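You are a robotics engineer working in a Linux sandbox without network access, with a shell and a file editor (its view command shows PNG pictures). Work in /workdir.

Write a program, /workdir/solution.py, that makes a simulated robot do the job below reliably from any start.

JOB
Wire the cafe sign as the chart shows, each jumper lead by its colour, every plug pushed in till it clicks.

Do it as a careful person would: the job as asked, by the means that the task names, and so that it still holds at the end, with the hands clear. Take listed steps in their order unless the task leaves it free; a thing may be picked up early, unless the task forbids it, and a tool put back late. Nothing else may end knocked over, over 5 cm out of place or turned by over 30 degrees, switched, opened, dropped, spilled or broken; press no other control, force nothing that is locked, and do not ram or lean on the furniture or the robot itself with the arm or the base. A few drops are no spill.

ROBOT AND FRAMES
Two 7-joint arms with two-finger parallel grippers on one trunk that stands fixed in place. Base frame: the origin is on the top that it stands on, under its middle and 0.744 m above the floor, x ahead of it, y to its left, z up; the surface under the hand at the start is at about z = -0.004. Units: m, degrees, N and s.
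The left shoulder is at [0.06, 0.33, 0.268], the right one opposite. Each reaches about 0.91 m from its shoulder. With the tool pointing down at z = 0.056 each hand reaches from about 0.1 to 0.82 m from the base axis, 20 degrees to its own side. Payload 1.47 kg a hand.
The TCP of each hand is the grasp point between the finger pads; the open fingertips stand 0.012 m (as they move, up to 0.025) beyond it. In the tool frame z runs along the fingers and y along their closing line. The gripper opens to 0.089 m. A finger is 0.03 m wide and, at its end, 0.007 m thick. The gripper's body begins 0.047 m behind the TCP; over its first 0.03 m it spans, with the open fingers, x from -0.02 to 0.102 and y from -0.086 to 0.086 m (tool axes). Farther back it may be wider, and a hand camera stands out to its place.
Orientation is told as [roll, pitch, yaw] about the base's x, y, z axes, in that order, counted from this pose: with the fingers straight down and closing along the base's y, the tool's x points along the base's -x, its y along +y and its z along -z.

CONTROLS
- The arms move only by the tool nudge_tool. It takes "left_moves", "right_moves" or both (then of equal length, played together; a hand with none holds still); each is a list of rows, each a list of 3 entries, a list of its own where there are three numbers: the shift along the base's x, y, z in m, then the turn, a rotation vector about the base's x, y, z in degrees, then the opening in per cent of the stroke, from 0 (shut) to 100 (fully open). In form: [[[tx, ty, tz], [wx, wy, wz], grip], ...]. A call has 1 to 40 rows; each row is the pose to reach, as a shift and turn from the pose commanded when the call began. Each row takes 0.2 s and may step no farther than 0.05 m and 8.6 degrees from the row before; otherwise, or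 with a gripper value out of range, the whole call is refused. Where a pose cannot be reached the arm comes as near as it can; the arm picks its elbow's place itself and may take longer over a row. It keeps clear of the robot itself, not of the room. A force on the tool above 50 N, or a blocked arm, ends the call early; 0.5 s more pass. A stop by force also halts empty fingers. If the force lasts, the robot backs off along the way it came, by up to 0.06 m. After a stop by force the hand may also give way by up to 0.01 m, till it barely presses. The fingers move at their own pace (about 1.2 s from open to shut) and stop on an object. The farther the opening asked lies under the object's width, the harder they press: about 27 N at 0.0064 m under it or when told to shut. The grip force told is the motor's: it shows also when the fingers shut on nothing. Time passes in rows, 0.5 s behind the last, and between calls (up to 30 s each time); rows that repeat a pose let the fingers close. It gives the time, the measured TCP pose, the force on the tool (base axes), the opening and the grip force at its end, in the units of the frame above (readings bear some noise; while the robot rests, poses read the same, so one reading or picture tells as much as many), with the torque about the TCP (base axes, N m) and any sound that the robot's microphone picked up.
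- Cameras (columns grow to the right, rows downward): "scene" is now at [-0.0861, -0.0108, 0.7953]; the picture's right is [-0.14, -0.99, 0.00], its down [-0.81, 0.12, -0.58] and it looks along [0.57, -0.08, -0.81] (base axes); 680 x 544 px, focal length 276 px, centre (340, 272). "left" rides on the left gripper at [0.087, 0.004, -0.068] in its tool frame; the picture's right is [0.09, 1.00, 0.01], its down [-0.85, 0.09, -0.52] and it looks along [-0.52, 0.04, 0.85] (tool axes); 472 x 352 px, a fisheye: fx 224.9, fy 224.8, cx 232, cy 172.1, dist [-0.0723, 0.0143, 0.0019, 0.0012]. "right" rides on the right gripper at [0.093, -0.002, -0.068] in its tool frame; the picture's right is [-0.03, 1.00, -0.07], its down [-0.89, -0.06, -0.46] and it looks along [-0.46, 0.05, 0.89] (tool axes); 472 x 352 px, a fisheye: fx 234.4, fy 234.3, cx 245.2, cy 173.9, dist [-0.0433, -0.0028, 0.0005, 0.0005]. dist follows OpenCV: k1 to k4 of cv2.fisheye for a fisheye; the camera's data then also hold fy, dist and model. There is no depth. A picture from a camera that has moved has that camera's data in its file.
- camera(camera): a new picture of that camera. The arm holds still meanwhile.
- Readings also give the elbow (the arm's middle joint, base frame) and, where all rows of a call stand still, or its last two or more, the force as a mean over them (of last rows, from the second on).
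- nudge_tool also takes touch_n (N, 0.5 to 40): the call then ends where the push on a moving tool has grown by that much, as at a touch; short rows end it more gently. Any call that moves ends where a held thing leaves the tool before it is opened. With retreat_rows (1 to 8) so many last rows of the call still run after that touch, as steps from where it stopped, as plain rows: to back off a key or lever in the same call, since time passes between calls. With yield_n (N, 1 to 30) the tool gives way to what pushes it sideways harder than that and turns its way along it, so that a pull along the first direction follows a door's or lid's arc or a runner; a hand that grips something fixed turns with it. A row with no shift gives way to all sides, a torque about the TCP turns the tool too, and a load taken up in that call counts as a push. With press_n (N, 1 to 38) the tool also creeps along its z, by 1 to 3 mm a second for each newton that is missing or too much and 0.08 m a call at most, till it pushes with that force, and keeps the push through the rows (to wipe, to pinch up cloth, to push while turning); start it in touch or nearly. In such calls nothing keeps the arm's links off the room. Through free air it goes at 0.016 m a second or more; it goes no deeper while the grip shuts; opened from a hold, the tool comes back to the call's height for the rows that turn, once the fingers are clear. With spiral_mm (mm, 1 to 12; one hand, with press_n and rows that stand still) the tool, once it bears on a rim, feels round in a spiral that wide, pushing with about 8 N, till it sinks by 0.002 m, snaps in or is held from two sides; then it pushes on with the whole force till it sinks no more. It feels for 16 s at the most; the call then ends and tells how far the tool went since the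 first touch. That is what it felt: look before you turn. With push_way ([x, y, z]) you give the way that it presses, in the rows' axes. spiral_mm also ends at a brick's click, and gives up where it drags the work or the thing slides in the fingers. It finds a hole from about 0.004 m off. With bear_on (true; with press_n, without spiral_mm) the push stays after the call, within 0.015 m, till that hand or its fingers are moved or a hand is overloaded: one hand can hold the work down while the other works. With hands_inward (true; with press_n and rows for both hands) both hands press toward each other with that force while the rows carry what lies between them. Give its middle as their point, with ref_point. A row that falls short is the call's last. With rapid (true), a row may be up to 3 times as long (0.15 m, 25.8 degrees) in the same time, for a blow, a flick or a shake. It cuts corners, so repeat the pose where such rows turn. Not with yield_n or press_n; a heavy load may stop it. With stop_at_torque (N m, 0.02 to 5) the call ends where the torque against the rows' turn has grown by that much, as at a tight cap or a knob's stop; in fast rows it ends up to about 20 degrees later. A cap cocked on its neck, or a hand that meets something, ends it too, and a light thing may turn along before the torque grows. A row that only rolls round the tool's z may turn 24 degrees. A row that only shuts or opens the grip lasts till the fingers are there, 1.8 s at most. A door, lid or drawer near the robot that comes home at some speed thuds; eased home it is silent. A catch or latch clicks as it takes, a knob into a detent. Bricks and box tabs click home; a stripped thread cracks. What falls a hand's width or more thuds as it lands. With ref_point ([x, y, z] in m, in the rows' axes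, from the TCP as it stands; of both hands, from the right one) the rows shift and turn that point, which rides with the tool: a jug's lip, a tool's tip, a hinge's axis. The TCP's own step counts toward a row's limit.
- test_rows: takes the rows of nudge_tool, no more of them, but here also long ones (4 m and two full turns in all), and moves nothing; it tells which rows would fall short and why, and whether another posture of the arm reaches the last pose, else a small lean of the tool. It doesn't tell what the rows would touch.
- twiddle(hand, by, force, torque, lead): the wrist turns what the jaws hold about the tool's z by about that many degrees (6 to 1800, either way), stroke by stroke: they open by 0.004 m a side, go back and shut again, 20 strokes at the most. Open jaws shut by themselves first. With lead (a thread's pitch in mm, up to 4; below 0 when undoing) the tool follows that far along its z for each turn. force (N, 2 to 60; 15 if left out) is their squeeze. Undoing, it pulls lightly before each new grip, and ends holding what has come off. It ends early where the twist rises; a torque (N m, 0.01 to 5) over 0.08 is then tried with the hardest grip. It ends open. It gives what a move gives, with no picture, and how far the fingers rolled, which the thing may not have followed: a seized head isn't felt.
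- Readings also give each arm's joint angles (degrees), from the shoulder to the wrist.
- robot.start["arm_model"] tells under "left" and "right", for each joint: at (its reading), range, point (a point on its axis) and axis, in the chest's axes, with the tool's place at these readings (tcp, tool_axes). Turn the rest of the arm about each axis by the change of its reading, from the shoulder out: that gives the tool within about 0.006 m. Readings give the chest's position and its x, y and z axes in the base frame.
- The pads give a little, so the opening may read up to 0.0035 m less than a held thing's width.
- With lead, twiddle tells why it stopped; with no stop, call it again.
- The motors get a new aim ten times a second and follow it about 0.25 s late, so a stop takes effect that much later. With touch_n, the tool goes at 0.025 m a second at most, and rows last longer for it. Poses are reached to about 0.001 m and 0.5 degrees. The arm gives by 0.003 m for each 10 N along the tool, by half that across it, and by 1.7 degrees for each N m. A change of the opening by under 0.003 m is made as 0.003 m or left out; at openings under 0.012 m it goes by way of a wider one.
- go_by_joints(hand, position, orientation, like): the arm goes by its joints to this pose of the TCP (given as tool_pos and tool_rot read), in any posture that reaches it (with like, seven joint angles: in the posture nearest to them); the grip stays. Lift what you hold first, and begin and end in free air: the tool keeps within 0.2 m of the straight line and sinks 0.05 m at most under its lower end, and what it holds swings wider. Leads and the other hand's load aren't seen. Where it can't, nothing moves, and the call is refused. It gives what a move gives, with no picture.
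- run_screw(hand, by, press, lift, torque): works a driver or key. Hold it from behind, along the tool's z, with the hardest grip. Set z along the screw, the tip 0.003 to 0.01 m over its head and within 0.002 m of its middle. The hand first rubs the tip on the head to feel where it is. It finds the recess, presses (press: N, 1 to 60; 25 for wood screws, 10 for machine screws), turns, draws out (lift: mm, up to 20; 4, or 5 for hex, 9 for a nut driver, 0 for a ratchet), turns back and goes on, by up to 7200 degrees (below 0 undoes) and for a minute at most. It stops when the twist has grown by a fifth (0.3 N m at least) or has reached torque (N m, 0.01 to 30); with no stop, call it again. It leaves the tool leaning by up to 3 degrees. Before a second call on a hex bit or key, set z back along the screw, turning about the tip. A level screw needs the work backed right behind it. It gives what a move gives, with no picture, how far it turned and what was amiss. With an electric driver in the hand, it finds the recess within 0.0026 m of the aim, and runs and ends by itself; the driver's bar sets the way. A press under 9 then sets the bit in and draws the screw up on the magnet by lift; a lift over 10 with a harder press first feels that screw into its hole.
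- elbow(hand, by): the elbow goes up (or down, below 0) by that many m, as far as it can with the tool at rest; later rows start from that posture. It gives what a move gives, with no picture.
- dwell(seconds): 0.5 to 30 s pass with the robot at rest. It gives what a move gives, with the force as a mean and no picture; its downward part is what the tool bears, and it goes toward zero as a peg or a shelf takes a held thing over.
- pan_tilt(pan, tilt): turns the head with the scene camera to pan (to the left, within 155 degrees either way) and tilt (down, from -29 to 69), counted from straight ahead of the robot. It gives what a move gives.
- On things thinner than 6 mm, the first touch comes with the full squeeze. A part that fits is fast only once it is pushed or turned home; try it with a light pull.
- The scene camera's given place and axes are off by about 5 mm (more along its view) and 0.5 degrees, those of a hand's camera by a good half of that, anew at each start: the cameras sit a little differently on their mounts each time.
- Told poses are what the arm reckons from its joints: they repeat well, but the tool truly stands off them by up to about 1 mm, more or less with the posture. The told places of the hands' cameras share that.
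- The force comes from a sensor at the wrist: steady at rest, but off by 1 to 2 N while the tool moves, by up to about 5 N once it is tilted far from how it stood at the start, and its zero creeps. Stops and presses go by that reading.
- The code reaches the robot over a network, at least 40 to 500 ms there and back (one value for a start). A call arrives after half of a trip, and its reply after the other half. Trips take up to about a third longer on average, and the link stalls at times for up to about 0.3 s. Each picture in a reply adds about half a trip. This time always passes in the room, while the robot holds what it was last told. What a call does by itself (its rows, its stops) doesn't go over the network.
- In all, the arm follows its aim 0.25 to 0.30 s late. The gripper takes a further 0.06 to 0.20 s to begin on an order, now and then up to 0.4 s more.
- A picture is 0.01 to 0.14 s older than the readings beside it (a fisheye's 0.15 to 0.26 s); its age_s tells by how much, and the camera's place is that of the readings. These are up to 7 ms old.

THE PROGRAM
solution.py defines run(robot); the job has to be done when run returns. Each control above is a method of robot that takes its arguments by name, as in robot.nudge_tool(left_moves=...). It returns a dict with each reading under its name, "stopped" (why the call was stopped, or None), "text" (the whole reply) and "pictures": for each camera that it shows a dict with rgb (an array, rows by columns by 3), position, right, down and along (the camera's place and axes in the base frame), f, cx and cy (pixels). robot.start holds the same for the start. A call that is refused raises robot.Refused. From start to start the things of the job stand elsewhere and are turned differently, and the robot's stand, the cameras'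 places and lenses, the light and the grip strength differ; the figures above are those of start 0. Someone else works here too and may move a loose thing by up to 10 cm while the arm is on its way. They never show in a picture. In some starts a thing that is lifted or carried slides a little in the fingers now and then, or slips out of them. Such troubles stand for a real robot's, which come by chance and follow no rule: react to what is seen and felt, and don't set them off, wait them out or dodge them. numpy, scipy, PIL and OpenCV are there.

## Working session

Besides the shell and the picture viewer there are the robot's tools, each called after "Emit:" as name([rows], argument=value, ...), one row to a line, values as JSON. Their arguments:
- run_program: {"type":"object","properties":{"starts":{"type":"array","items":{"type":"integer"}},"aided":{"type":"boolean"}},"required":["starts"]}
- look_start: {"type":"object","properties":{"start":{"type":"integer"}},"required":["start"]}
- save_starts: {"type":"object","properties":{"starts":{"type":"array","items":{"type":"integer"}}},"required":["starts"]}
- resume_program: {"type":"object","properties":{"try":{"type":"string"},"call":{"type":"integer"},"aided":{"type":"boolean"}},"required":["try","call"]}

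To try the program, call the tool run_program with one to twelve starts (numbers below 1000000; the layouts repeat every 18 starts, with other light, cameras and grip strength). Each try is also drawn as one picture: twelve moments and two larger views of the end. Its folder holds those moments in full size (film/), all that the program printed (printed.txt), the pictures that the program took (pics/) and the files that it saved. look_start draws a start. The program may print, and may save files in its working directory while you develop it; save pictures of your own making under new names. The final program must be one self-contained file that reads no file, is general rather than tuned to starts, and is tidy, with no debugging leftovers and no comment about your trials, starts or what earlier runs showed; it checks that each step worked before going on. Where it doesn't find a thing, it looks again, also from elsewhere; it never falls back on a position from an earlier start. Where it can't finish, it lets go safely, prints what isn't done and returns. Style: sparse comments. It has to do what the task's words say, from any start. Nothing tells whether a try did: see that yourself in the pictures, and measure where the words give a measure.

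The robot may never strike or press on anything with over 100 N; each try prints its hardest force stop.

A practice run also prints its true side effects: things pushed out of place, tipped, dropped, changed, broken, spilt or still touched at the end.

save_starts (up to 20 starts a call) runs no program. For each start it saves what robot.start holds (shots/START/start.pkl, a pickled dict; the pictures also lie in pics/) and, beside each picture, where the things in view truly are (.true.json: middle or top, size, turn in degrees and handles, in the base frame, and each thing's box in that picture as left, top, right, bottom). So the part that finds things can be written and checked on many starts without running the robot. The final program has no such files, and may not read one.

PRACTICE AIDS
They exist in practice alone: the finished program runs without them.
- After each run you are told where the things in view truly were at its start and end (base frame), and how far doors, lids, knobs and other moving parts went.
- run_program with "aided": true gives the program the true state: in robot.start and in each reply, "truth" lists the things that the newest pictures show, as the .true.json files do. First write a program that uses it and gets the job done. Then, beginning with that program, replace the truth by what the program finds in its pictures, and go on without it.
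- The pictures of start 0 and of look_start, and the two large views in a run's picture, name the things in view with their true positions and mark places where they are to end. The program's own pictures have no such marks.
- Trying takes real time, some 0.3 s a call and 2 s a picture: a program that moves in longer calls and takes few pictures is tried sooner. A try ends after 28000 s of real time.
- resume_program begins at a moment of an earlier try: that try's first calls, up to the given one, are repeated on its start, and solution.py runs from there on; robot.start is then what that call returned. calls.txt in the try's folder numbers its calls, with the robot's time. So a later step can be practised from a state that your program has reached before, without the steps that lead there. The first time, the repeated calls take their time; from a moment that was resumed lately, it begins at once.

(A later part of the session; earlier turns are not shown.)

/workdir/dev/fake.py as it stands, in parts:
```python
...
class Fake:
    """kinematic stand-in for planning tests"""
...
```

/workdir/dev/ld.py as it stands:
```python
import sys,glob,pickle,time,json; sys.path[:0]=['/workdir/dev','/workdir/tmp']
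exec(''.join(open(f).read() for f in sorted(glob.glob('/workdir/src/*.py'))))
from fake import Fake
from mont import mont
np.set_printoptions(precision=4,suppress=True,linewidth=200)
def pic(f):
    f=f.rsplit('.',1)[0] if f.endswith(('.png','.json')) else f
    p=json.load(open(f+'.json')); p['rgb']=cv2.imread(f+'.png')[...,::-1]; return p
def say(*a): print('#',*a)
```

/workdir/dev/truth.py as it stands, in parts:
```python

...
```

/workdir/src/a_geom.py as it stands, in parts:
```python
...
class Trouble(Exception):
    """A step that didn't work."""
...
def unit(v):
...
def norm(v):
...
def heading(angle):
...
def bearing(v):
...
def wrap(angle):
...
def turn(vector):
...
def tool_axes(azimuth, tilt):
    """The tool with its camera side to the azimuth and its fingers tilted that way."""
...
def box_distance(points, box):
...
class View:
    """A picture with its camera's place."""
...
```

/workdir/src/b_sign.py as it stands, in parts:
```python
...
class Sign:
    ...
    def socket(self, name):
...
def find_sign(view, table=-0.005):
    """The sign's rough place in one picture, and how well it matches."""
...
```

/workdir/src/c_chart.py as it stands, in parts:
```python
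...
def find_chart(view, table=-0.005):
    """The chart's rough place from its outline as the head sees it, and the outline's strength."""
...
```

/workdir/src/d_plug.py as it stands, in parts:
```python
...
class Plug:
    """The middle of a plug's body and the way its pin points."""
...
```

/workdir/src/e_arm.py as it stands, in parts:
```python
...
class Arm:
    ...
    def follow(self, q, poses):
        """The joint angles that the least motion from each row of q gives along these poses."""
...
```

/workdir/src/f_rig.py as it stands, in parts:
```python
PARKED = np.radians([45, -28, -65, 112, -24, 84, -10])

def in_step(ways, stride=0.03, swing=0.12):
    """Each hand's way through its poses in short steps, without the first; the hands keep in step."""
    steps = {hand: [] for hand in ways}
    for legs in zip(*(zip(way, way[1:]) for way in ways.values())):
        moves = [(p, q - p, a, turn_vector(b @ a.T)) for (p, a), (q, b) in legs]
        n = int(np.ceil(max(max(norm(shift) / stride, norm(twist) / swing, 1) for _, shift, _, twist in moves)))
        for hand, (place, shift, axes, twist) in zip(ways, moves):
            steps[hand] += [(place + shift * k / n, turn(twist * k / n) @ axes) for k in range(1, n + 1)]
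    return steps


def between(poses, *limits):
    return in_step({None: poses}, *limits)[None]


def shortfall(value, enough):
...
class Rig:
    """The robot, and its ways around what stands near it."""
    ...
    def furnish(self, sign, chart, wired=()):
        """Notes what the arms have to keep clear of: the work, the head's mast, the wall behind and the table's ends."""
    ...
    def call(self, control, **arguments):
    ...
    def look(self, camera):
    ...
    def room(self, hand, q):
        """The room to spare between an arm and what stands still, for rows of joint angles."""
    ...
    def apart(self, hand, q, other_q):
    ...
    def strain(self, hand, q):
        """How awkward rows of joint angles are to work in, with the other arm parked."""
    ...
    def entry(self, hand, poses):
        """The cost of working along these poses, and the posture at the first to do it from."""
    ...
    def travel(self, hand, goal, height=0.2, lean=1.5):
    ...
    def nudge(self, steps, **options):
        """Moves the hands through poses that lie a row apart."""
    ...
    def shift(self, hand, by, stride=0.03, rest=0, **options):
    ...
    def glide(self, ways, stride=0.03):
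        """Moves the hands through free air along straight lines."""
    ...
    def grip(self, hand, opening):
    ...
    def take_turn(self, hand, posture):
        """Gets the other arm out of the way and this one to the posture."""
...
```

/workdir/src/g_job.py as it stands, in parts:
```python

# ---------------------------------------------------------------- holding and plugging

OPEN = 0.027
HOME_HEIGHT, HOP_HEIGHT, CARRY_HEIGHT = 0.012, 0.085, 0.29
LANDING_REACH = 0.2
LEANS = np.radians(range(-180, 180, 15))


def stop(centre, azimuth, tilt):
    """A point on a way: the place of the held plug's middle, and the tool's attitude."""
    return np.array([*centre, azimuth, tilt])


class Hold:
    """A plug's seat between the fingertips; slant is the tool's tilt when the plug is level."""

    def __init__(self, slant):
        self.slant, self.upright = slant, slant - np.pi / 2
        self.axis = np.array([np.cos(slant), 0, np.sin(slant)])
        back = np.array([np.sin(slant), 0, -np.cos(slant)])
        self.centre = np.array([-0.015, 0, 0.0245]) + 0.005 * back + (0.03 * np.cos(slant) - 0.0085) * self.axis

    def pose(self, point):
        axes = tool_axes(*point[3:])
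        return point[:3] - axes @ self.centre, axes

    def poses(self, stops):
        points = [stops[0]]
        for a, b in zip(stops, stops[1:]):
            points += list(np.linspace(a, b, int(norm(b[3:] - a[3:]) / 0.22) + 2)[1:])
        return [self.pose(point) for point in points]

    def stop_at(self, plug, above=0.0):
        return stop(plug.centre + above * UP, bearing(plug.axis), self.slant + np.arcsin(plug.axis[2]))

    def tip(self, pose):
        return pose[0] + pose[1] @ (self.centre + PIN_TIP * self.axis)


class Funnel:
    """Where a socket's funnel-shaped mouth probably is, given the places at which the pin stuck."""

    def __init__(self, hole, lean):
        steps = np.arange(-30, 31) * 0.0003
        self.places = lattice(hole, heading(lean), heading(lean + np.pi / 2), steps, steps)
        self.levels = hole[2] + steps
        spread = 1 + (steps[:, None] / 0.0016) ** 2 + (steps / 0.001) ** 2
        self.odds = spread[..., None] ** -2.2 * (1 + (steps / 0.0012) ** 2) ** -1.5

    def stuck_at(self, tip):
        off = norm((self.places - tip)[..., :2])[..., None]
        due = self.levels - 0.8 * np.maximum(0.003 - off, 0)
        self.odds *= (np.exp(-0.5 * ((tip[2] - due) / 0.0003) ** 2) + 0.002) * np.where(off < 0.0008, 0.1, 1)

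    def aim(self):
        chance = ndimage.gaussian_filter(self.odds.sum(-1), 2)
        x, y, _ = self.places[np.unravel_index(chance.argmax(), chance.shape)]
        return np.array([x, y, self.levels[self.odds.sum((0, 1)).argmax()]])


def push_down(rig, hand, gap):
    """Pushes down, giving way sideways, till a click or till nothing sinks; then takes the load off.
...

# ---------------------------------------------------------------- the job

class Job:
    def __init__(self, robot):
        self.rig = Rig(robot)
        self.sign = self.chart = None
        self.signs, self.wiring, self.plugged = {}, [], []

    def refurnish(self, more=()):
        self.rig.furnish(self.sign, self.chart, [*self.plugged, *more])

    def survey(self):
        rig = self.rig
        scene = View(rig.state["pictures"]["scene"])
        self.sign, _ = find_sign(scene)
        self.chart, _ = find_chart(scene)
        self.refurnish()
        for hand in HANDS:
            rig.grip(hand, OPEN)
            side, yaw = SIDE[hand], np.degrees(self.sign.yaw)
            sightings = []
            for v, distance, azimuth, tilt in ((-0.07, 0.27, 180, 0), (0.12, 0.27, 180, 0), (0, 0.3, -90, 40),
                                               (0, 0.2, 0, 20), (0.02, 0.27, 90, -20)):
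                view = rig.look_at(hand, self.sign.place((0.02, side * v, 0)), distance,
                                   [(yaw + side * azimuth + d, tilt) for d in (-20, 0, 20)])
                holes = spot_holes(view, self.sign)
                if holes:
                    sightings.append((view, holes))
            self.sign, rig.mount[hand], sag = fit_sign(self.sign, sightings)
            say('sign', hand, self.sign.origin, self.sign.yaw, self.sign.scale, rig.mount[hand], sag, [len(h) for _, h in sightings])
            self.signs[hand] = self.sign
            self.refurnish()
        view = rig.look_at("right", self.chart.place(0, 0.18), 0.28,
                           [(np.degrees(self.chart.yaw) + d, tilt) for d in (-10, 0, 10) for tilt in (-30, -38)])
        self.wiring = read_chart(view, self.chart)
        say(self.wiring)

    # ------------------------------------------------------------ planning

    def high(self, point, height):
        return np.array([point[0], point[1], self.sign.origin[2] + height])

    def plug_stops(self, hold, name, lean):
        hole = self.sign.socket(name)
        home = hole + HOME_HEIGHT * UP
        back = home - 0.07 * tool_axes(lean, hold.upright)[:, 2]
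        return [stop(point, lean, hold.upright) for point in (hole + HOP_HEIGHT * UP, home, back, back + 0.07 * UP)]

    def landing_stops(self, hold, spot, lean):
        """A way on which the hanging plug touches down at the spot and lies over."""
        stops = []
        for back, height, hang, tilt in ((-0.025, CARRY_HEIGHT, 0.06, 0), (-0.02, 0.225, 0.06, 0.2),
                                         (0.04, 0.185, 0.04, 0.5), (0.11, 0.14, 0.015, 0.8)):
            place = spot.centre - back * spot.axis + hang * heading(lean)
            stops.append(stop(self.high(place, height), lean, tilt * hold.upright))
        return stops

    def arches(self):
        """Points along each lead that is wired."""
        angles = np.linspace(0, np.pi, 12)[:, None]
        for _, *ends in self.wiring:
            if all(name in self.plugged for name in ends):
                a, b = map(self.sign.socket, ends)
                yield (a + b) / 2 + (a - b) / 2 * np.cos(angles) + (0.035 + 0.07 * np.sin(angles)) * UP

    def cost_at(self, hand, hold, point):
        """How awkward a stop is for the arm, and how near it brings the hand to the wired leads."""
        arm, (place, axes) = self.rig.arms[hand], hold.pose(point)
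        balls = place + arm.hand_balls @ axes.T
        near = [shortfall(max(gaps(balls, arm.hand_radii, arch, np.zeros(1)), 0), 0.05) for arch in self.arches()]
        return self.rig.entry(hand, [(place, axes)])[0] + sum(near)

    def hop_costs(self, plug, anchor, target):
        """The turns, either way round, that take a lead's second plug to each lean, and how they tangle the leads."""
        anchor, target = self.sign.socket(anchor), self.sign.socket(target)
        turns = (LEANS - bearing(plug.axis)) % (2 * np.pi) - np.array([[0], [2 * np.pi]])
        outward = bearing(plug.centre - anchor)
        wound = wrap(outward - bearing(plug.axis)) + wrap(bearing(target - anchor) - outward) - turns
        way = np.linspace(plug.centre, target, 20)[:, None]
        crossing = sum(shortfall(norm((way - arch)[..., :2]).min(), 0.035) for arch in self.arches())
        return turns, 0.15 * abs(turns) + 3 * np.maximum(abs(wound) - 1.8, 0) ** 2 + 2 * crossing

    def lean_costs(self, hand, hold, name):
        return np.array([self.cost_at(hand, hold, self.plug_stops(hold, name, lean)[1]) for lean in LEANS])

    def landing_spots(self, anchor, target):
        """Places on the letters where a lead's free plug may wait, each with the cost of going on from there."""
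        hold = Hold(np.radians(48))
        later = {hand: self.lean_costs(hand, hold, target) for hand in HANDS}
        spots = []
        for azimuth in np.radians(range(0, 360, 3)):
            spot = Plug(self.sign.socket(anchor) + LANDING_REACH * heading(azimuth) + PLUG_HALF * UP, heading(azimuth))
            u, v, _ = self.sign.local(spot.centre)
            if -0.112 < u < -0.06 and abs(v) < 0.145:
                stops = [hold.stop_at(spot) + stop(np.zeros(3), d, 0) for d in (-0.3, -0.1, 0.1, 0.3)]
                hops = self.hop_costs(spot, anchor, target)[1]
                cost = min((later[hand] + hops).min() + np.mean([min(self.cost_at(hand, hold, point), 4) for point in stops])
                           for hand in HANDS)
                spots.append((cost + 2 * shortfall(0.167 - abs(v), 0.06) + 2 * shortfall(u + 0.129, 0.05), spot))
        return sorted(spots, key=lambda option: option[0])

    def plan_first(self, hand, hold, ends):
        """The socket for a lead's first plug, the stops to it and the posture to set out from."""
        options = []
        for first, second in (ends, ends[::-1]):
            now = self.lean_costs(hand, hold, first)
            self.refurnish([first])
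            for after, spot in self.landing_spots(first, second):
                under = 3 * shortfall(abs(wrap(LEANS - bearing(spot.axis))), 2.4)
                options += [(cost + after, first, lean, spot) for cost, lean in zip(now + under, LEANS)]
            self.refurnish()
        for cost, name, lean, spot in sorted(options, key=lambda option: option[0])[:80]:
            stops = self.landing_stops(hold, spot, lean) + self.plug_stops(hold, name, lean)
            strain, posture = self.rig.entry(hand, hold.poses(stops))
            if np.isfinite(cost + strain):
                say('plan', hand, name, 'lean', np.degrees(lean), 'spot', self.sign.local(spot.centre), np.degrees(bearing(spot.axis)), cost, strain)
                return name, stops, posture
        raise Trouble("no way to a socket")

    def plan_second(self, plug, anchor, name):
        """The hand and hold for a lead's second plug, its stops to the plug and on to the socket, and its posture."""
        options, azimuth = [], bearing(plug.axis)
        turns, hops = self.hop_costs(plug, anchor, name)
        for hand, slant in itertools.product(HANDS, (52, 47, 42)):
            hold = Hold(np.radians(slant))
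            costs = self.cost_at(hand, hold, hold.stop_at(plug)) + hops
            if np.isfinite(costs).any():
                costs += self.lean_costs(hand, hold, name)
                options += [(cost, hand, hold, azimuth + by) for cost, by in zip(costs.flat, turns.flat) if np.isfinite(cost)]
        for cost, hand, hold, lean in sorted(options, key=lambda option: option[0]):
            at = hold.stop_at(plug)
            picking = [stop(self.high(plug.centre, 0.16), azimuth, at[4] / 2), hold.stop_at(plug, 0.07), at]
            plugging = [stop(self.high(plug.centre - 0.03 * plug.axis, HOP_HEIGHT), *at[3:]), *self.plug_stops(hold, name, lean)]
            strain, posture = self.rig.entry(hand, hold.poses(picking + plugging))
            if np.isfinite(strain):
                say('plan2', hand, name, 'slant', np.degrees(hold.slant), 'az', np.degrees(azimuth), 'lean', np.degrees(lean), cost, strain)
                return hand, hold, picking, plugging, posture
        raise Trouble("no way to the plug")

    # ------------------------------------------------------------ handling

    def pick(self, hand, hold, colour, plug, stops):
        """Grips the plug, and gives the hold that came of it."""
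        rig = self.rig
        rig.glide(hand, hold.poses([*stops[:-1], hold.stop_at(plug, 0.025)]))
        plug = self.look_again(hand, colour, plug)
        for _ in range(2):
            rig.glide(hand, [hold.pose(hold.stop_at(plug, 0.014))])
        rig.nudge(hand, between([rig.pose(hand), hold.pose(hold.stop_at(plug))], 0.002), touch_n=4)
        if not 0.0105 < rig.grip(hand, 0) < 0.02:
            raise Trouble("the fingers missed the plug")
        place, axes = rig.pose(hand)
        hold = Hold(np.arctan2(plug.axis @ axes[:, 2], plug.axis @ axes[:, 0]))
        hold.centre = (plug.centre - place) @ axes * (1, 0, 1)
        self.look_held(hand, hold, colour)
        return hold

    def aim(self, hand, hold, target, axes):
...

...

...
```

View /workdir/tmp/a.png

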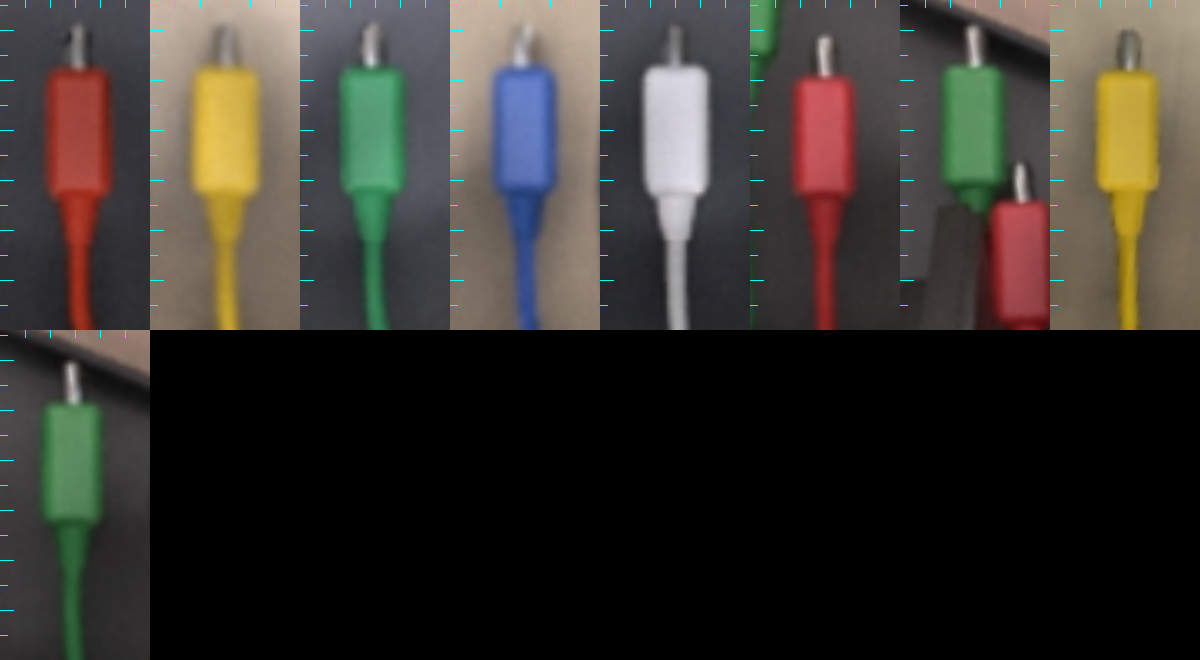

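```bash
cd /workdir && python3 - <<'E'
p='src/g_job.py'; s=open(p).read()
funnel=s[s.index('class Funnel'):s.index('# ---------------------------------------------------------------- the job')]
survey=s[s.index('    def survey'):s.index('    # ------------------------------------------------------------ planning')]
open('src/g_hold.py','w').write('''

# ---------------------------------------------------------------- holding and plugging

class Hold:
    """A plug's seat between the fingertips; slant is the tool's tilt when the plug is level."""

    def __init__(self, slant, centre):
        self.slant, self.upright, self.centre = slant, slant - np.pi / 2, np.array(centre, float)
        self.axis = np.array([np.cos(slant), 0, np.sin(slant)])

    @classmethod
    def of(cls, plug, pose):
        place, axes = pose
        return cls(np.arctan2(plug.axis @ axes[:, 2], plug.axis @ axes[:, 0]), (plug.centre - place) @ axes * (1, 0, 1))

    def pose(self, centre, azimuth, tilt=None):
        axes = tool_axes(azimuth, self.upright if tilt is None else tilt)
        return centre - axes @ self.centre, axes

    def around(self, plug, azimuth, off=0.0):
        """The tool's pose that gives this hold of the plug, shifted by off."""
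        axes = turn(unit(np.cross(-UP, plug.axis)) * np.arccos(-plug.axis[2])) @ tool_axes(azimuth, self.upright)
        return plug.centre + off - axes @ self.centre, axes

    def plug(self, pose):
        return Plug(pose[0] + pose[1] @ self.centre, pose[1] @ self.axis)

    def tip(self, pose):
        return pose[0] + pose[1] @ (self.centre + PIN_TIP * self.axis)


ACROSS = Hold(0, (0, 0, 0.0225))
ALONG = Hold(np.radians(52), (0.0074, 0, 0.0229))


'''+funnel.rstrip()+'\n')
open('src/h_job.py','w').write('''

# ---------------------------------------------------------------- the job

OPEN, WIDE_OPEN = 0.027, 0.04
HOME_HEIGHT, HOVER_HEIGHT, HANG_HEIGHT = 0.012, 0.06, 0.15
LEANS = np.radians(range(-180, 180, 15))
OUTWARD = {hand: SIDE[hand] * np.radians(100) for hand in HANDS}


class Handover:
    """The poses by which a lead passes from the hand that picked it up into both hands."""

    def __init__(self, place, first):
        self.place, self.first, self.second = place, first, OTHER[first]
        self.offer = {first: self.pose(first, ACROSS, 0.06, 0.205, -0.75), self.second: self.pose(self.second, ALONG, 0.12, 0.04)}
        self.swap = {first: [self.pose(first, ACROSS, 0.11, 0.11, -0.75), self.pose(first, ACROSS, 0.03, 0.015, -0.8)],
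                     self.second: [self.pose(self.second, ALONG, 0.05, 0.09, -0.4), self.pose(self.second, ALONG, 0.06, 0.197, 0)]}
        self.abreast = {hand: self.pose(hand, ALONG, 0.07, 0.02) for hand in HANDS}

    def pose(self, hand, hold, out, up, tilt=None, aside=0.0):
        return hold.pose(self.place + turn(OUTWARD[hand] * UP) @ (out, aside, up), OUTWARD[hand], tilt)

    def standing_off(self, hand):
        return self.pose(hand, ALONG, 0.075, 0.035)

    def lookouts(self, hand):
        return [self.pose(hand, ALONG, 0.04, 0.03, aside=aside) for aside in (0.11, -0.11)]

    def ways(self):
        ways = {hand: [self.offer[hand]] for hand in HANDS}
        for hand, onward in ((self.second, self.swap), (self.first, {hand: [self.abreast[hand]] for hand in HANDS})):
            off, (one, other) = self.standing_off(hand), self.lookouts(hand)
            ways[hand] += [off, one, off, other, off, self.pose(hand, ALONG, 0, 0)] + onward[hand]
            ways[OTHER[hand]] += ways[OTHER[hand]][-1:] * 6 + onward[OTHER[hand]]
        return ways


class Job:
    def __init__(self, robot):
        self.rig = Rig(robot)
        self.sign = self.chart = None
        self.signs, self.holds, self.wiring, self.plugged = {}, {}, [], []

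    def refurnish(self):
        wired = [ends for _, *ends in self.wiring if all(name in self.plugged for name in ends)]
        self.rig.furnish(self.sign, self.chart, wired)

'''+survey+'''    # ------------------------------------------------------------ planning

    def plug_poses(self, hold, name, lean):
        """High above a socket, hovering, home, drawn back and lifted clear."""
        hole, back = self.sign.socket(name), -0.08 * tool_axes(lean, hold.upright)[:, 2]
        steps = ((HANG_HEIGHT + 0.02) * UP, HOVER_HEIGHT * UP, HOME_HEIGHT * UP, HOME_HEIGHT * UP + back, 0.1 * UP + back)
        return [hold.pose(hole + step, lean) for step in steps]

    def lean_costs(self, hand, hold, name, mate):
        """How awkward each lean at a socket is for the arm, and how near it brings the hand to the leads."""
        arm, costs = self.rig.arms[hand], []
        to_mate = bearing(self.sign.socket(mate) - self.sign.socket(name))
        for lean in LEANS:
            place, axes = self.plug_poses(hold, name, lean)[2]
            gap = [(box_distance(place + arm.hand_balls @ axes.T, arch) - arm.hand_radii).min() for arch in self.rig.arches]
            costs.append(self.rig.entry(hand, [(place, axes)])[0] + 4 * shortfall(min(gap, default=1), 0.06)
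                         + 8 * shortfall(abs(wrap(lean - to_mate)), 2.6))
        return np.array(costs)

    def plan(self, handover, ends):
        """Each hand's socket, its lean there and its posture for the handover."""
        rig, options, tried = self.rig, [], {}

        def trial(hand, name, lean):
            if (hand, name, lean) not in tried:
                way = handover.ways()[hand] + self.plug_poses(ALONG, name, lean)
                cost, posture = rig.entry(hand, way)
                trail = None if cost == np.inf else rig.arms[hand].follow(posture[None], between(way, parts=5))[:, 0]
                tried[hand, name, lean] = cost, posture, trail
            return tried[hand, name, lean]

        for names in (ends, ends[::-1]):
            left, right = (self.lean_costs(hand, ALONG, *names[::int(SIDE[hand])]) + 0.3 * wrap(LEANS - OUTWARD[hand]) ** 2
                           for hand in HANDS)
            options += [(a + b, names, leans) for (a, b), leans in zip(itertools.product(left, right), itertools.product(LEANS, LEANS))]
        best = (np.inf, None)
        for cost, names, leans in sorted(options):
            if cost >= best[0] - 1:
                break
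            strains, postures, trails = zip(*map(trial, HANDS, names, leans))
            gap = rig.apart("left", *trails).min() if sum(strains) < np.inf else 0
            cost += sum(strains) / 2 + 3 * shortfall(gap, 0.05)
            if gap > 0.015 and cost < best[0]:
                best = (cost, dict(zip(HANDS, zip(names, leans, postures))))
                note = (names, np.degrees(leans), cost, np.array(strains), gap)
        if best[1] is None:
            raise Trouble("no way to the sockets")
        say('plan', *note, len(tried))
        return best[1]

    # ------------------------------------------------------------ handling

    def pick_up(self, colour):
        rig = self.rig
        plugs = self.search(colour)
        top = np.mean([plug.centre for plug in plugs], 0) * (1, 1, 0) + (rig.table + 0.34) * UP
        options = []
        for plug, hand in itertools.product(plugs, HANDS):
            azimuth = bearing(plug.axis)
            way = [ACROSS.around(plug, azimuth, above * UP) for above in (0.16, 0, 0.08)] + [ACROSS.pose(top, azimuth, -0.2)]
            cost, posture = rig.entry(hand, way)
            options.append((cost + plug.crowding, hand, plug, way, posture))
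        cost, hand, plug, way, posture = min(options, key=lambda option: option[0])
        say('pick', colour, hand, plug.centre, np.degrees(bearing(plug.axis)), [round(float(o[0]), 2) for o in options])
        if not np.isfinite(cost):
            raise Trouble("no way to the plug")
        rig.take_turn(hand, posture)
        rig.glide({hand: [ACROSS.around(plug, bearing(plug.axis), 0.05 * UP)]})
        plug = self.look_again(hand, colour, plug)
        rig.glide({hand: [ACROSS.around(plug, bearing(plug.axis), 0.014 * UP)]})
        for _ in range(2):
            if not rig.nudge({hand: between([rig.pose(hand), ACROSS.around(plug, bearing(plug.axis))], 0.002)}, touch_n=5)["stopped"]:
                break
        self.shut(hand, plug)
        rig.glide({hand: way[2:]})
        return hand

    def shut(self, hand, plug):
        if not 0.0105 < self.rig.grip(hand, 0) < 0.02:
            raise Trouble("the fingers missed the plug")
        self.holds[hand] = Hold.of(plug, self.rig.pose(hand))

    def catch(self, hand, colour, handover):
        rig, views, azimuth = self.rig, [], OUTWARD[hand]
        rig.opening[hand] = WIDE_OPEN
        for lookout, seconds in zip(handover.lookouts(hand), (4, 0.5)):
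            rig.glide({hand: [handover.standing_off(hand), lookout]})
            rig.call("dwell", seconds=seconds)
            views.append(rig.look(hand))
        plug = self.find_hanging(views, colour, handover.place)
        rig.glide({hand: [handover.standing_off(hand)] + [ALONG.around(plug, azimuth, 0.03 * heading(azimuth) + 0.025 * UP)] * 3})
        plug = self.find_hanging(views + [rig.look(hand)], colour, plug.centre)
        for _ in range(2):
            rig.glide({hand: [ALONG.around(plug, azimuth)] * 2}, 0.01)
        self.shut(hand, plug)
        self.look_held(hand, colour)

    def aim(self, hand, target, axes):
        hold = self.holds[hand]
        for _ in range(4):
            self.rig.nudge({hand: [(target - hold.tip((0, axes)), axes)] * 3})
            if norm((hold.tip(self.rig.pose(hand)) - target)[:2]) < 0.0005:
                break

    def plug_in(self, hand, colour, name, lean):
        rig, hold = self.rig, self.holds[hand]
        hole = self.signs[hand].socket(name)
        rig.glide({hand: [hold.pose(hole + 0.04 * UP, lean)]}, 0.015)
        self.look_held(hand, colour)
        rig.look(OTHER[hand])
        funnel, swerve = Funnel(hole, lean), np.zeros(3)
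        for _ in range(10):
            self.aim(hand, funnel.aim() - swerve + 0.0025 * UP, tool_axes(lean, hold.upright))
            above = hold.tip(rig.pose(hand))
            clicked, deepest = push_down(rig, hand, 0.0025)
            tip = hold.tip(deepest)
            say('peck', name, clicked, (1000 * (funnel.aim() - hole)).round(1), (1000 * (above - hole)).round(1), (1000 * (tip - hole)).round(1))
            if clicked or tip[2] < funnel.aim()[2] - 0.0045:
                break
            funnel.stuck_at(tip)
            swerve = (swerve + (tip - above) * (1, 1, 0)) / 2
            rig.shift(hand, 0.005 * UP)
        if not clicked:
            raise Trouble("no click")
        rig.grip(hand, OPEN)
        rig.glide({hand: self.plug_poses(hold, name, lean)[3:]})
        self.plugged.append(name)
        self.refurnish()

    def wire(self, colour, ends):
        rig = self.rig
        handover = Handover(np.array([0.42, 0, self.sign.origin[2] + HANG_HEIGHT]), self.pick_up(colour))
        plan = self.plan(handover, ends)
        rig.travel(handover.first, plan[handover.first][2], 0.4, 1.0)
        rig.travel(handover.second, plan[handover.second][2])
        self.catch(handover.second, colour, handover)
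        rig.glide(handover.swap, 0.02)
        rig.grip(handover.first, WIDE_OPEN)
        self.catch(handover.first, colour, handover)
        rig.glide({hand: [handover.abreast[hand], *self.plug_poses(self.holds[hand], *plan[hand][:2])[:2]] for hand in HANDS}, 0.02)
        for hand in HANDS[::-1]:
            self.plug_in(hand, colour, *plan[hand][:2])

    def work(self):
        self.survey()
        for colour, *ends in self.wiring:
            self.wire(colour, ends)
        for hand in HANDS:
            self.rig.travel(hand, PARKED)


def run(robot):
    Job(robot).work()
''')
import os; os.remove(p)
p='src/f_rig.py'; s=open(p).read()
s=s.replace("def in_step(ways, stride=0.03, swing=0.12):","def in_step(ways, stride=0.03, swing=0.12, parts=None):").replace("        n = int(np.ceil(max(max(","        n = parts or int(np.ceil(max(max(")
s=s.replace('''def between(poses, *limits):
    return in_step({None: poses}, *limits)[None]''','''def between(poses, *limits, **options):
    return in_step({None: poses}, *limits, **options)[None]''')
open(p,'w').write(s)
E
cat > dev/t_plan.py <<'E'
exec(open('/workdir/dev/ld.py').read()); exec(open('/workdir/dev/truth.py').read())
def say(*a): print('  ',a[1][0][0]+a[1][0][-1],a[2].round().astype(int).tolist(),f'{a[3]:.1f} s{a[4][0]:.1f},{a[4][1]:.1f} g{a[5]*1000:.0f}',end='')
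W=[('red','SUPPLY','FLASHER IN')]+[(c,'FLASHER '+n,'LETTER '+l) for c,n,l in zip(['yellow','green','blue','white'],'1234','CAFE')]
for n in map(int,sys.argv[1:]):
    f=Fake(globals(),n); job=Job(f); sc=View(f.start['pictures']['scene']); job.sign=find_sign(sc)[0]; job.chart=find_chart(sc)[0]
    job.signs={h:job.sign for h in HANDS}; job.wiring=W; job.refurnish(); t=time.time()
    print(n,job.sign.origin[:2].round(2),round(np.degrees(job.sign.yaw)),end='')
    for h in HANDS: job.rig.travel(h,PARKED)
    for c,*ends in W:
        h='left' if c in('yellow','blue') else 'right'
        try: job.plan(Handover(np.array([0.42, 0, job.sign.origin[2] + HANG_HEIGHT]),h),ends)
        except Trouble as e: print(c,e,end='')
        job.plugged+=ends; job.refurnish()
    print(f' {time.time()-t:.0f}s')
E
export OMP_NUM_THREADS=1; (python3 dev/t_plan.py 0 1 2 3 4 5 6 7 8 > tmp/o1 2>&1 & python3 dev/t_plan.py 9 10 11 12 13 14 15 16 17 > tmp/o2 2>&1; wait); cat tmp/o1 tmp/o2
```

```text
0 [ 0.52 -0.05] 0   FN [90, -90] 1.0 s0.5,0.6 g73   F1 [90, -135] 2.6 s0.4,1.4 g84   F2 [90, 135] 6.5 s0.5,2.7 g30blue no way to the sockets   F4 [90, -165] 8.6 s0.8,2.2 g36 15s
1 [ 0.48 -0.03] 6   FN [90, -90] 1.1 s0.5,0.3 g73   F1 [90, -135] 2.7 s0.4,1.5 g83   F2 [75, 150] 5.2 s0.5,2.1 g37blue no way to the sockets   F4 [60, -150] 9.7 s0.6,3.3 g58 17s
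2 [0.46 0.05] 0   FN [90, -90] 1.2 s1.1,0.4 g73   F1 [90, -120] 2.7 s0.3,1.2 g83green no way to the socketsblue no way to the sockets   F4 [60, -150] 12.1 s0.6,3.0 g30 20s
3 [ 0.5  -0.01] -2   FN [105, -90] 1.1 s0.7,0.5 g72   F1 [90, -135] 3.1 s0.5,1.8 g84   F2 [75, 150] 5.1 s0.6,2.5 g40blue no way to the sockets   F4 [75, -150] 12.3 s0.8,3.1 g41 18s
4 [ 0.47 -0.02] -10   FN [90, -90] 1.0 s0.6,0.5 g72   F1 [75, -120] 3.3 s0.4,1.2 g84   F2 [60, 135] 5.6 s1.0,2.2 g47blue no way to the socketswhite no way to the sockets 21s
5 [ 0.45 -0.06] -2   FN [90, -90] 1.0 s0.8,0.3 g73   F1 [90, -120] 3.0 s0.3,1.7 g84   F2 [75, 135] 5.3 s0.4,1.8 g45blue no way to the socketswhite no way to the sockets 19s
6 [0.44 0.11] 2   FN [90, -90] 1.0 s0.8,0.4 g73   F1 [75, -120] 2.8 s0.3,1.8 g83green no way to the socketsblue no way to the socketswhite no way to the sockets 19s
7 [ 0.46 -0.02] -7   FN [90, -90] 0.8 s0.4,0.3 g72   F1 [75, -120] 3.4 s0.4,1.6 g84   F2 [75, 150] 4.9 s0.7,2.0 g57blue no way to the socketswhite no way to the sockets 17s
8 [0.46 0.1 ] 9   FN [120, -90] 1.4 s1.1,0.8 g70   F1 [90, -120] 2.6 s0.3,1.5 g83green no way to the socketsblue no way to the socketswhite no way to the sockets 21s
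9 [0.45 0.1 ] 9   FN [90, -90] 1.0 s0.8,0.3 g74   F1 [90, -120] 2.5 s0.3,1.7 g84green no way to the socketsblue no way to the socketswhite no way to the sockets 19s
10 [ 0.49 -0.02] -2   FN [105, -90] 1.1 s0.8,0.3 g72   F1 [90, -135] 2.8 s0.4,1.8 g84   F2 [75, 165] 4.9 s0.5,2.8 g53blue no way to the sockets   F4 [75, -150] 12.8 s0.5,3.8 g29 16s
11 [ 0.45 -0.01] 7   FN [75, -90] 1.1 s0.9,0.4 g74   F1 [75, -120] 2.5 s0.5,0.8 g83   F2 [75, 150] 5.1 s0.9,2.0 g46blue no way to the socketswhite no way to the sockets 21s
12 [ 0.46 -0.07] 6   FN [90, -90] 0.8 s0.4,0.3 g73   F1 [90, -120] 2.4 s0.3,1.2 g83   F2 [75, 150] 4.9 s0.5,1.9 g54blue no way to the socketswhite no way to the sockets 22s
13 [0.46 0.03] -4   FN [105, -90] 1.1 s1.0,0.4 g71   F1 [75, -120] 3.1 s0.4,1.5 g83   F2 [75, 150] 5.0 s0.6,2.5 g44blue no way to the socketswhite no way to the sockets 19s
14 [0.47 0.01] 6   FN [90, -90] 0.8 s0.4,0.4 g73   F1 [90, -135] 2.6 s0.4,2.0 g83   F2 [75, 150] 5.2 s0.7,2.5 g52blue no way to the sockets   F4 [60, -150] 9.7 s0.6,2.2 g40 17s
15 [ 0.5  -0.03] -4   FN [90, -90] 0.8 s0.4,0.3 g73   F1 [90, -135] 2.7 s0.4,1.6 g83   F2 [90, 150] 5.2 s0.4,2.4 g40blue no way to the socketswhite no way to the sockets 16s
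16 [ 0.45 -0.12] -15   FN [90, -90] 1.0 s0.6,0.4 g71yellow no way to the sockets   F2 [75, 135] 5.0 s0.4,1.5 g43blue no way to the socketswhite no way to the sockets 23s
17 [ 0.49 -0.01] -4   FN [105, -90] 1.1 s0.9,0.5 g71   F1 [90, -135] 2.9 s0.3,2.1 g84   F2 [75, 165] 4.9 s0.5,2.6 g53blue no way to the socketswhite no way to the sockets 17s
```

```bash
cd /workdir && cat > tmp/t.py <<'E'
exec(open('/workdir/dev/ld.py').read())
W=[('red','SUPPLY','FLASHER IN')]+[(c,'FLASHER '+n,'LETTER '+l) for c,n,l in zip(['yellow','green','blue','white'],'1234','CAFE')]
print(' '*17,*[f'{a:4.0f}' for a in np.degrees(LEANS)])
for n in (0,6,16):
    f=Fake(globals(),n); job=Job(f); sc=View(f.start['pictures']['scene']); job.sign=find_sign(sc)[0]; job.chart=find_chart(sc)[0]
    job.wiring=W; job.plugged=[x for w in W[:3] for x in w[1:]]; job.refurnish()
    for sl in (52,65):
     for h in HANDS:
      for nm in ('LETTER F','FLASHER 3'):
        o=[]
        for lean in LEANS:
            P=job.plug_poses(Hold(np.radians(sl),ALONG.centre),nm,lean)[2]; q=job.rig.arms[h].postures(*P)
            c=job.rig.strain(h,q).min() if len(q) else None
            o.append('   -' if c is None else ('   x' if job.rig.room(h,q).max()<0 else '   s') if c==np.inf else f'{c:4.1f}')
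        print(f'{n:2}',sl,h[0],f'{nm:9}',*o)
E
python3 tmp/t.py | sed 's/  / /g'
```

```text
         -180 -165 -150 -135 -120 -105 -90 -75 -60 -45 -30 -15  0  15  30  45  60  75  90 105 120 135 150 165
 0 52 l LETTER F  0.0 0.1 2.8  x  x  x  x  x  x  x  x  x  x  x  x 0.9 0.0 0.0 0.0 0.0 0.0 0.0 0.0 0.0
 0 52 l FLASHER 3  x  x  x  x  x  x  x  -  -  -  -  -  -  -  x 1.3 0.3 0.0 0.0 0.0 0.0 0.0 0.1 1.9
 0 52 r LETTER F  0.0 0.1 2.8  x  x  x  x  x  x  x  x  x  x  x  x  x  x 2.5 0.6 0.2 0.1 0.0 0.0 0.1
 0 52 r FLASHER 3  x  x  x  x  x  x  x  x  x  x  -  -  -  -  -  -  -  -  -  x 0.7 0.2 0.1 2.0
 0 65 l LETTER F  0.0 0.6  x  x  x  x  x  x  x  x  x  x  x  x  x 1.7 0.0 0.0 0.0 0.0 0.0 0.0 0.0 0.0
 0 65 l FLASHER 3  x  x  x  x  x  x  x  x  x  -  -  -  x  x 2.3 0.6 0.2 0.0 0.0 0.0 0.0 0.1 1.6  x
 0 65 r LETTER F  0.0 0.6  x  x  x  x  x  x  x  x  x  x  x  x  x 2.2 0.5 0.3 0.2 0.1 0.0 0.0 0.0 0.0
 0 65 r FLASHER 3  x  x  x  x  x  x  x  x  x  x  x  x  -  -  -  -  -  x  x 1.4 0.5 0.3 1.8  x
 6 52 l LETTER F  1.4 1.1 2.4  x  x  x  x  x  x  x  x  x  x  x  x 1.1 0.0 0.0 0.0 0.0 0.4 0.2 0.3 0.4
 6 52 l FLASHER 3  x  x  x  x  x  x  x  x  x  x  x  x  x 1.1 0.0 0.0 0.0 0.0 0.0 0.0 0.0 0.0 0.0 1.6
 6 52 r LETTER F  1.2 1.0 2.9  x  x  x  x  x  x  x  x  x  x  -  -  -  -  -  -  x 1.3 0.4 0.1 0.1
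 6 52 r FLASHER 3  x  x  x  x  x  x  x  x  x  x  -  -  -  -  -  -  -  -  -  -  -  x 0.6 1.8
 6 65 l LETTER F  0.0 0.5 2.9  x  x  x  x  x  x  x  x  x  x  x  x 1.9 0.1 0.0 0.0 0.0 0.0 0.0 0.0 0.0
 6 65 l FLASHER 3  x  x  x  x  x  x  x  x  x  x  x  x  x  x 1.3 0.1 0.0 0.0 0.0 0.0 0.0 0.0 1.4  x
 6 65 r LETTER F  0.0 0.5 3.4  x  x  x  x  x  x  x  x  x  x  x  x  x  x  x 2.3 0.9 0.5 0.2 0.1 0.0
 6 65 r FLASHER 3  x  x  x  x  x  x  x  x  x  x  x  -  -  -  -  -  -  -  -  -  x 2.6 2.1  x
16 52 l LETTER F  1.0 2.8  x  x  x  x  x  x  x  x  x  x  x  x 1.0 0.0 0.0 0.0 0.0 0.1 0.0 0.0 0.0 0.8
16 52 l FLASHER 3  x  x  x  x  x  x  -  -  -  -  -  -  -  - 3.1 0.6 0.1 0.0 0.0 0.0 0.0 0.1 1.9  x
16 52 r LETTER F  0.6 2.8  x  x  x  x  x  x  x  x  x  x  x  x 1.1 0.2 0.1 0.2 0.2 0.2 0.2 0.0 0.0 0.3
16 52 r FLASHER 3  x  x  x  x  x  x  x  x  x  x  x  x  x  x  x  x  x 3.2 0.4 0.1 0.2 0.2 1.9  x
16 65 l LETTER F  0.7  x  x  x  x  x  x  x  x  x  x  x  x  x 1.7 0.0 0.0 0.0 0.0 0.1 0.0 0.0 0.0 0.2
16 65 l FLASHER 3  x  x  x  x  x  x  x  x  -  -  -  -  x 2.8 0.9 0.4 0.1 0.0 0.0 0.0 0.1 1.7  x  x
16 65 r LETTER F  0.6  x  x  x  x  x  x  x  x  x  x  x  x  x 1.7 0.0 0.0 0.0 0.0 0.0 0.0 0.0 0.0 0.0
16 65 r FLASHER 3  x  x  x  x  x  x  x  x  x  x  x  x  x 1.6 0.9 0.7 0.4 0.2 0.1 0.0 0.1 1.7  x  x
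```

```bash
cd /workdir && cat > tmp/t.py <<'E'
exec(open('/workdir/dev/ld.py').read())
W=[('red','SUPPLY','FLASHER IN')]+[(c,'FLASHER '+n,'LETTER '+l) for c,n,l in zip(['yellow','green','blue','white'],'1234','CAFE')]
for n in (0,6):
    f=Fake(globals(),n); job=Job(f); sc=View(f.start['pictures']['scene']); job.sign=find_sign(sc)[0]; job.chart=find_chart(sc)[0]
    job.wiring=W; job.plugged=[x for w in W[:3] for x in w[1:]]; job.refurnish(); h='right'; rig=job.rig
    ho=Handover(np.array([.42,0,.195]),'left')
    for nm,P in [('home',job.plug_poses(ALONG,'LETTER F',np.radians(170))[2]),('grip',ho.pose(h,ALONG,0,0)),('hold',ho.swap[h][1])][:3 if n==0 else 1]:
        q=rig.arms[h].postures(*P); c=rig.strain(h,q); q=q[c<2]; c=c[c<2]; o=np.argsort(q[:,2]+10*np.sign(q[:,5]))
        print(n,nm,*[f"{np.degrees(q[i]).round().astype(int).tolist()}{c[i]:.1f}".replace(' ','') for i in o[::max(1,len(o)//9)]])
E
python3 tmp/t.py
```

```text
0 home [99,61,-73,101,-136,-35,30]2.0 [93,51,-56,97,-169,-30,58]1.2 [76,41,-24,100,142,-33,100]1.0 [54,38,7,104,115,-44,120]1.2 [164,-43,-110,126,-96,65,-59]0.5 [156,-70,-94,127,-111,90,-64]0.1 [156,-99,-84,130,-130,113,-76]0.1 [104,35,-61,133,-20,10,-98]0.2 [92,27,-50,130,-47,16,-77]1.0 [18,21,28,126,-80,40,-60]0.2
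0 grip [156,-19,-125,110,-156,-37,-70]1.5 [143,-41,-89,111,150,-39,-20]0.2 [86,38,-83,118,-97,-74,-111]0.3 [83,30,-75,117,-104,-66,-109]0.5 [151,-79,-67,118,102,-67,14]0.1 [57,15,-41,115,-120,-51,-100]0.5 [15,12,7,113,-133,-44,-90]1.3 [132,40,-110,136,83,68,80]0.1 [111,-39,-76,143,-24,23,150]0.0 [99,-23,-62,143,16,21,120]0.9 [66,-12,-30,141,44,29,100]0.8
0 hold [152,8,-119,90,7,94,133]1.7 [113,41,-113,87,39,107,107]0.6 [116,37,-112,88,35,105,110]0.6 [118,35,-111,88,33,103,112]0.7 [123,28,-109,89,27,100,117]1.2 [126,24,-108,89,23,98,120]1.5 [128,21,-108,89,20,97,122]1.7 [129,-21,-72,89,-20,97,155]1.8 [134,-28,-71,89,-27,100,160]1.4 [134,-28,-71,89,-27,100,160]1.4 [139,-35,-69,88,-33,103,165]1.4 [105,-8,-61,90,-7,94,144]1.7 [69,-4,-28,90,-2,93,140]0.3 [38,-4,0,90,0,93,138]0.1
6 home [99,37,-38,110,-27,34,-80]0.6 [96,36,-36,109,-31,35,-78]0.6 [82,32,-20,108,-44,40,-70]0.6 [82,32,-19,108,-44,40,-70]0.6 [65,31,0,107,-55,46,-64]0.5 [50,32,18,106,-64,53,-60]0.5 [49,32,19,106,-64,53,-60]0.5 [36,36,35,105,-72,61,-57]0.5 [26,42,48,105,-80,68,-56]0.5 [20,49,59,105,-86,76,-55]0.8
```

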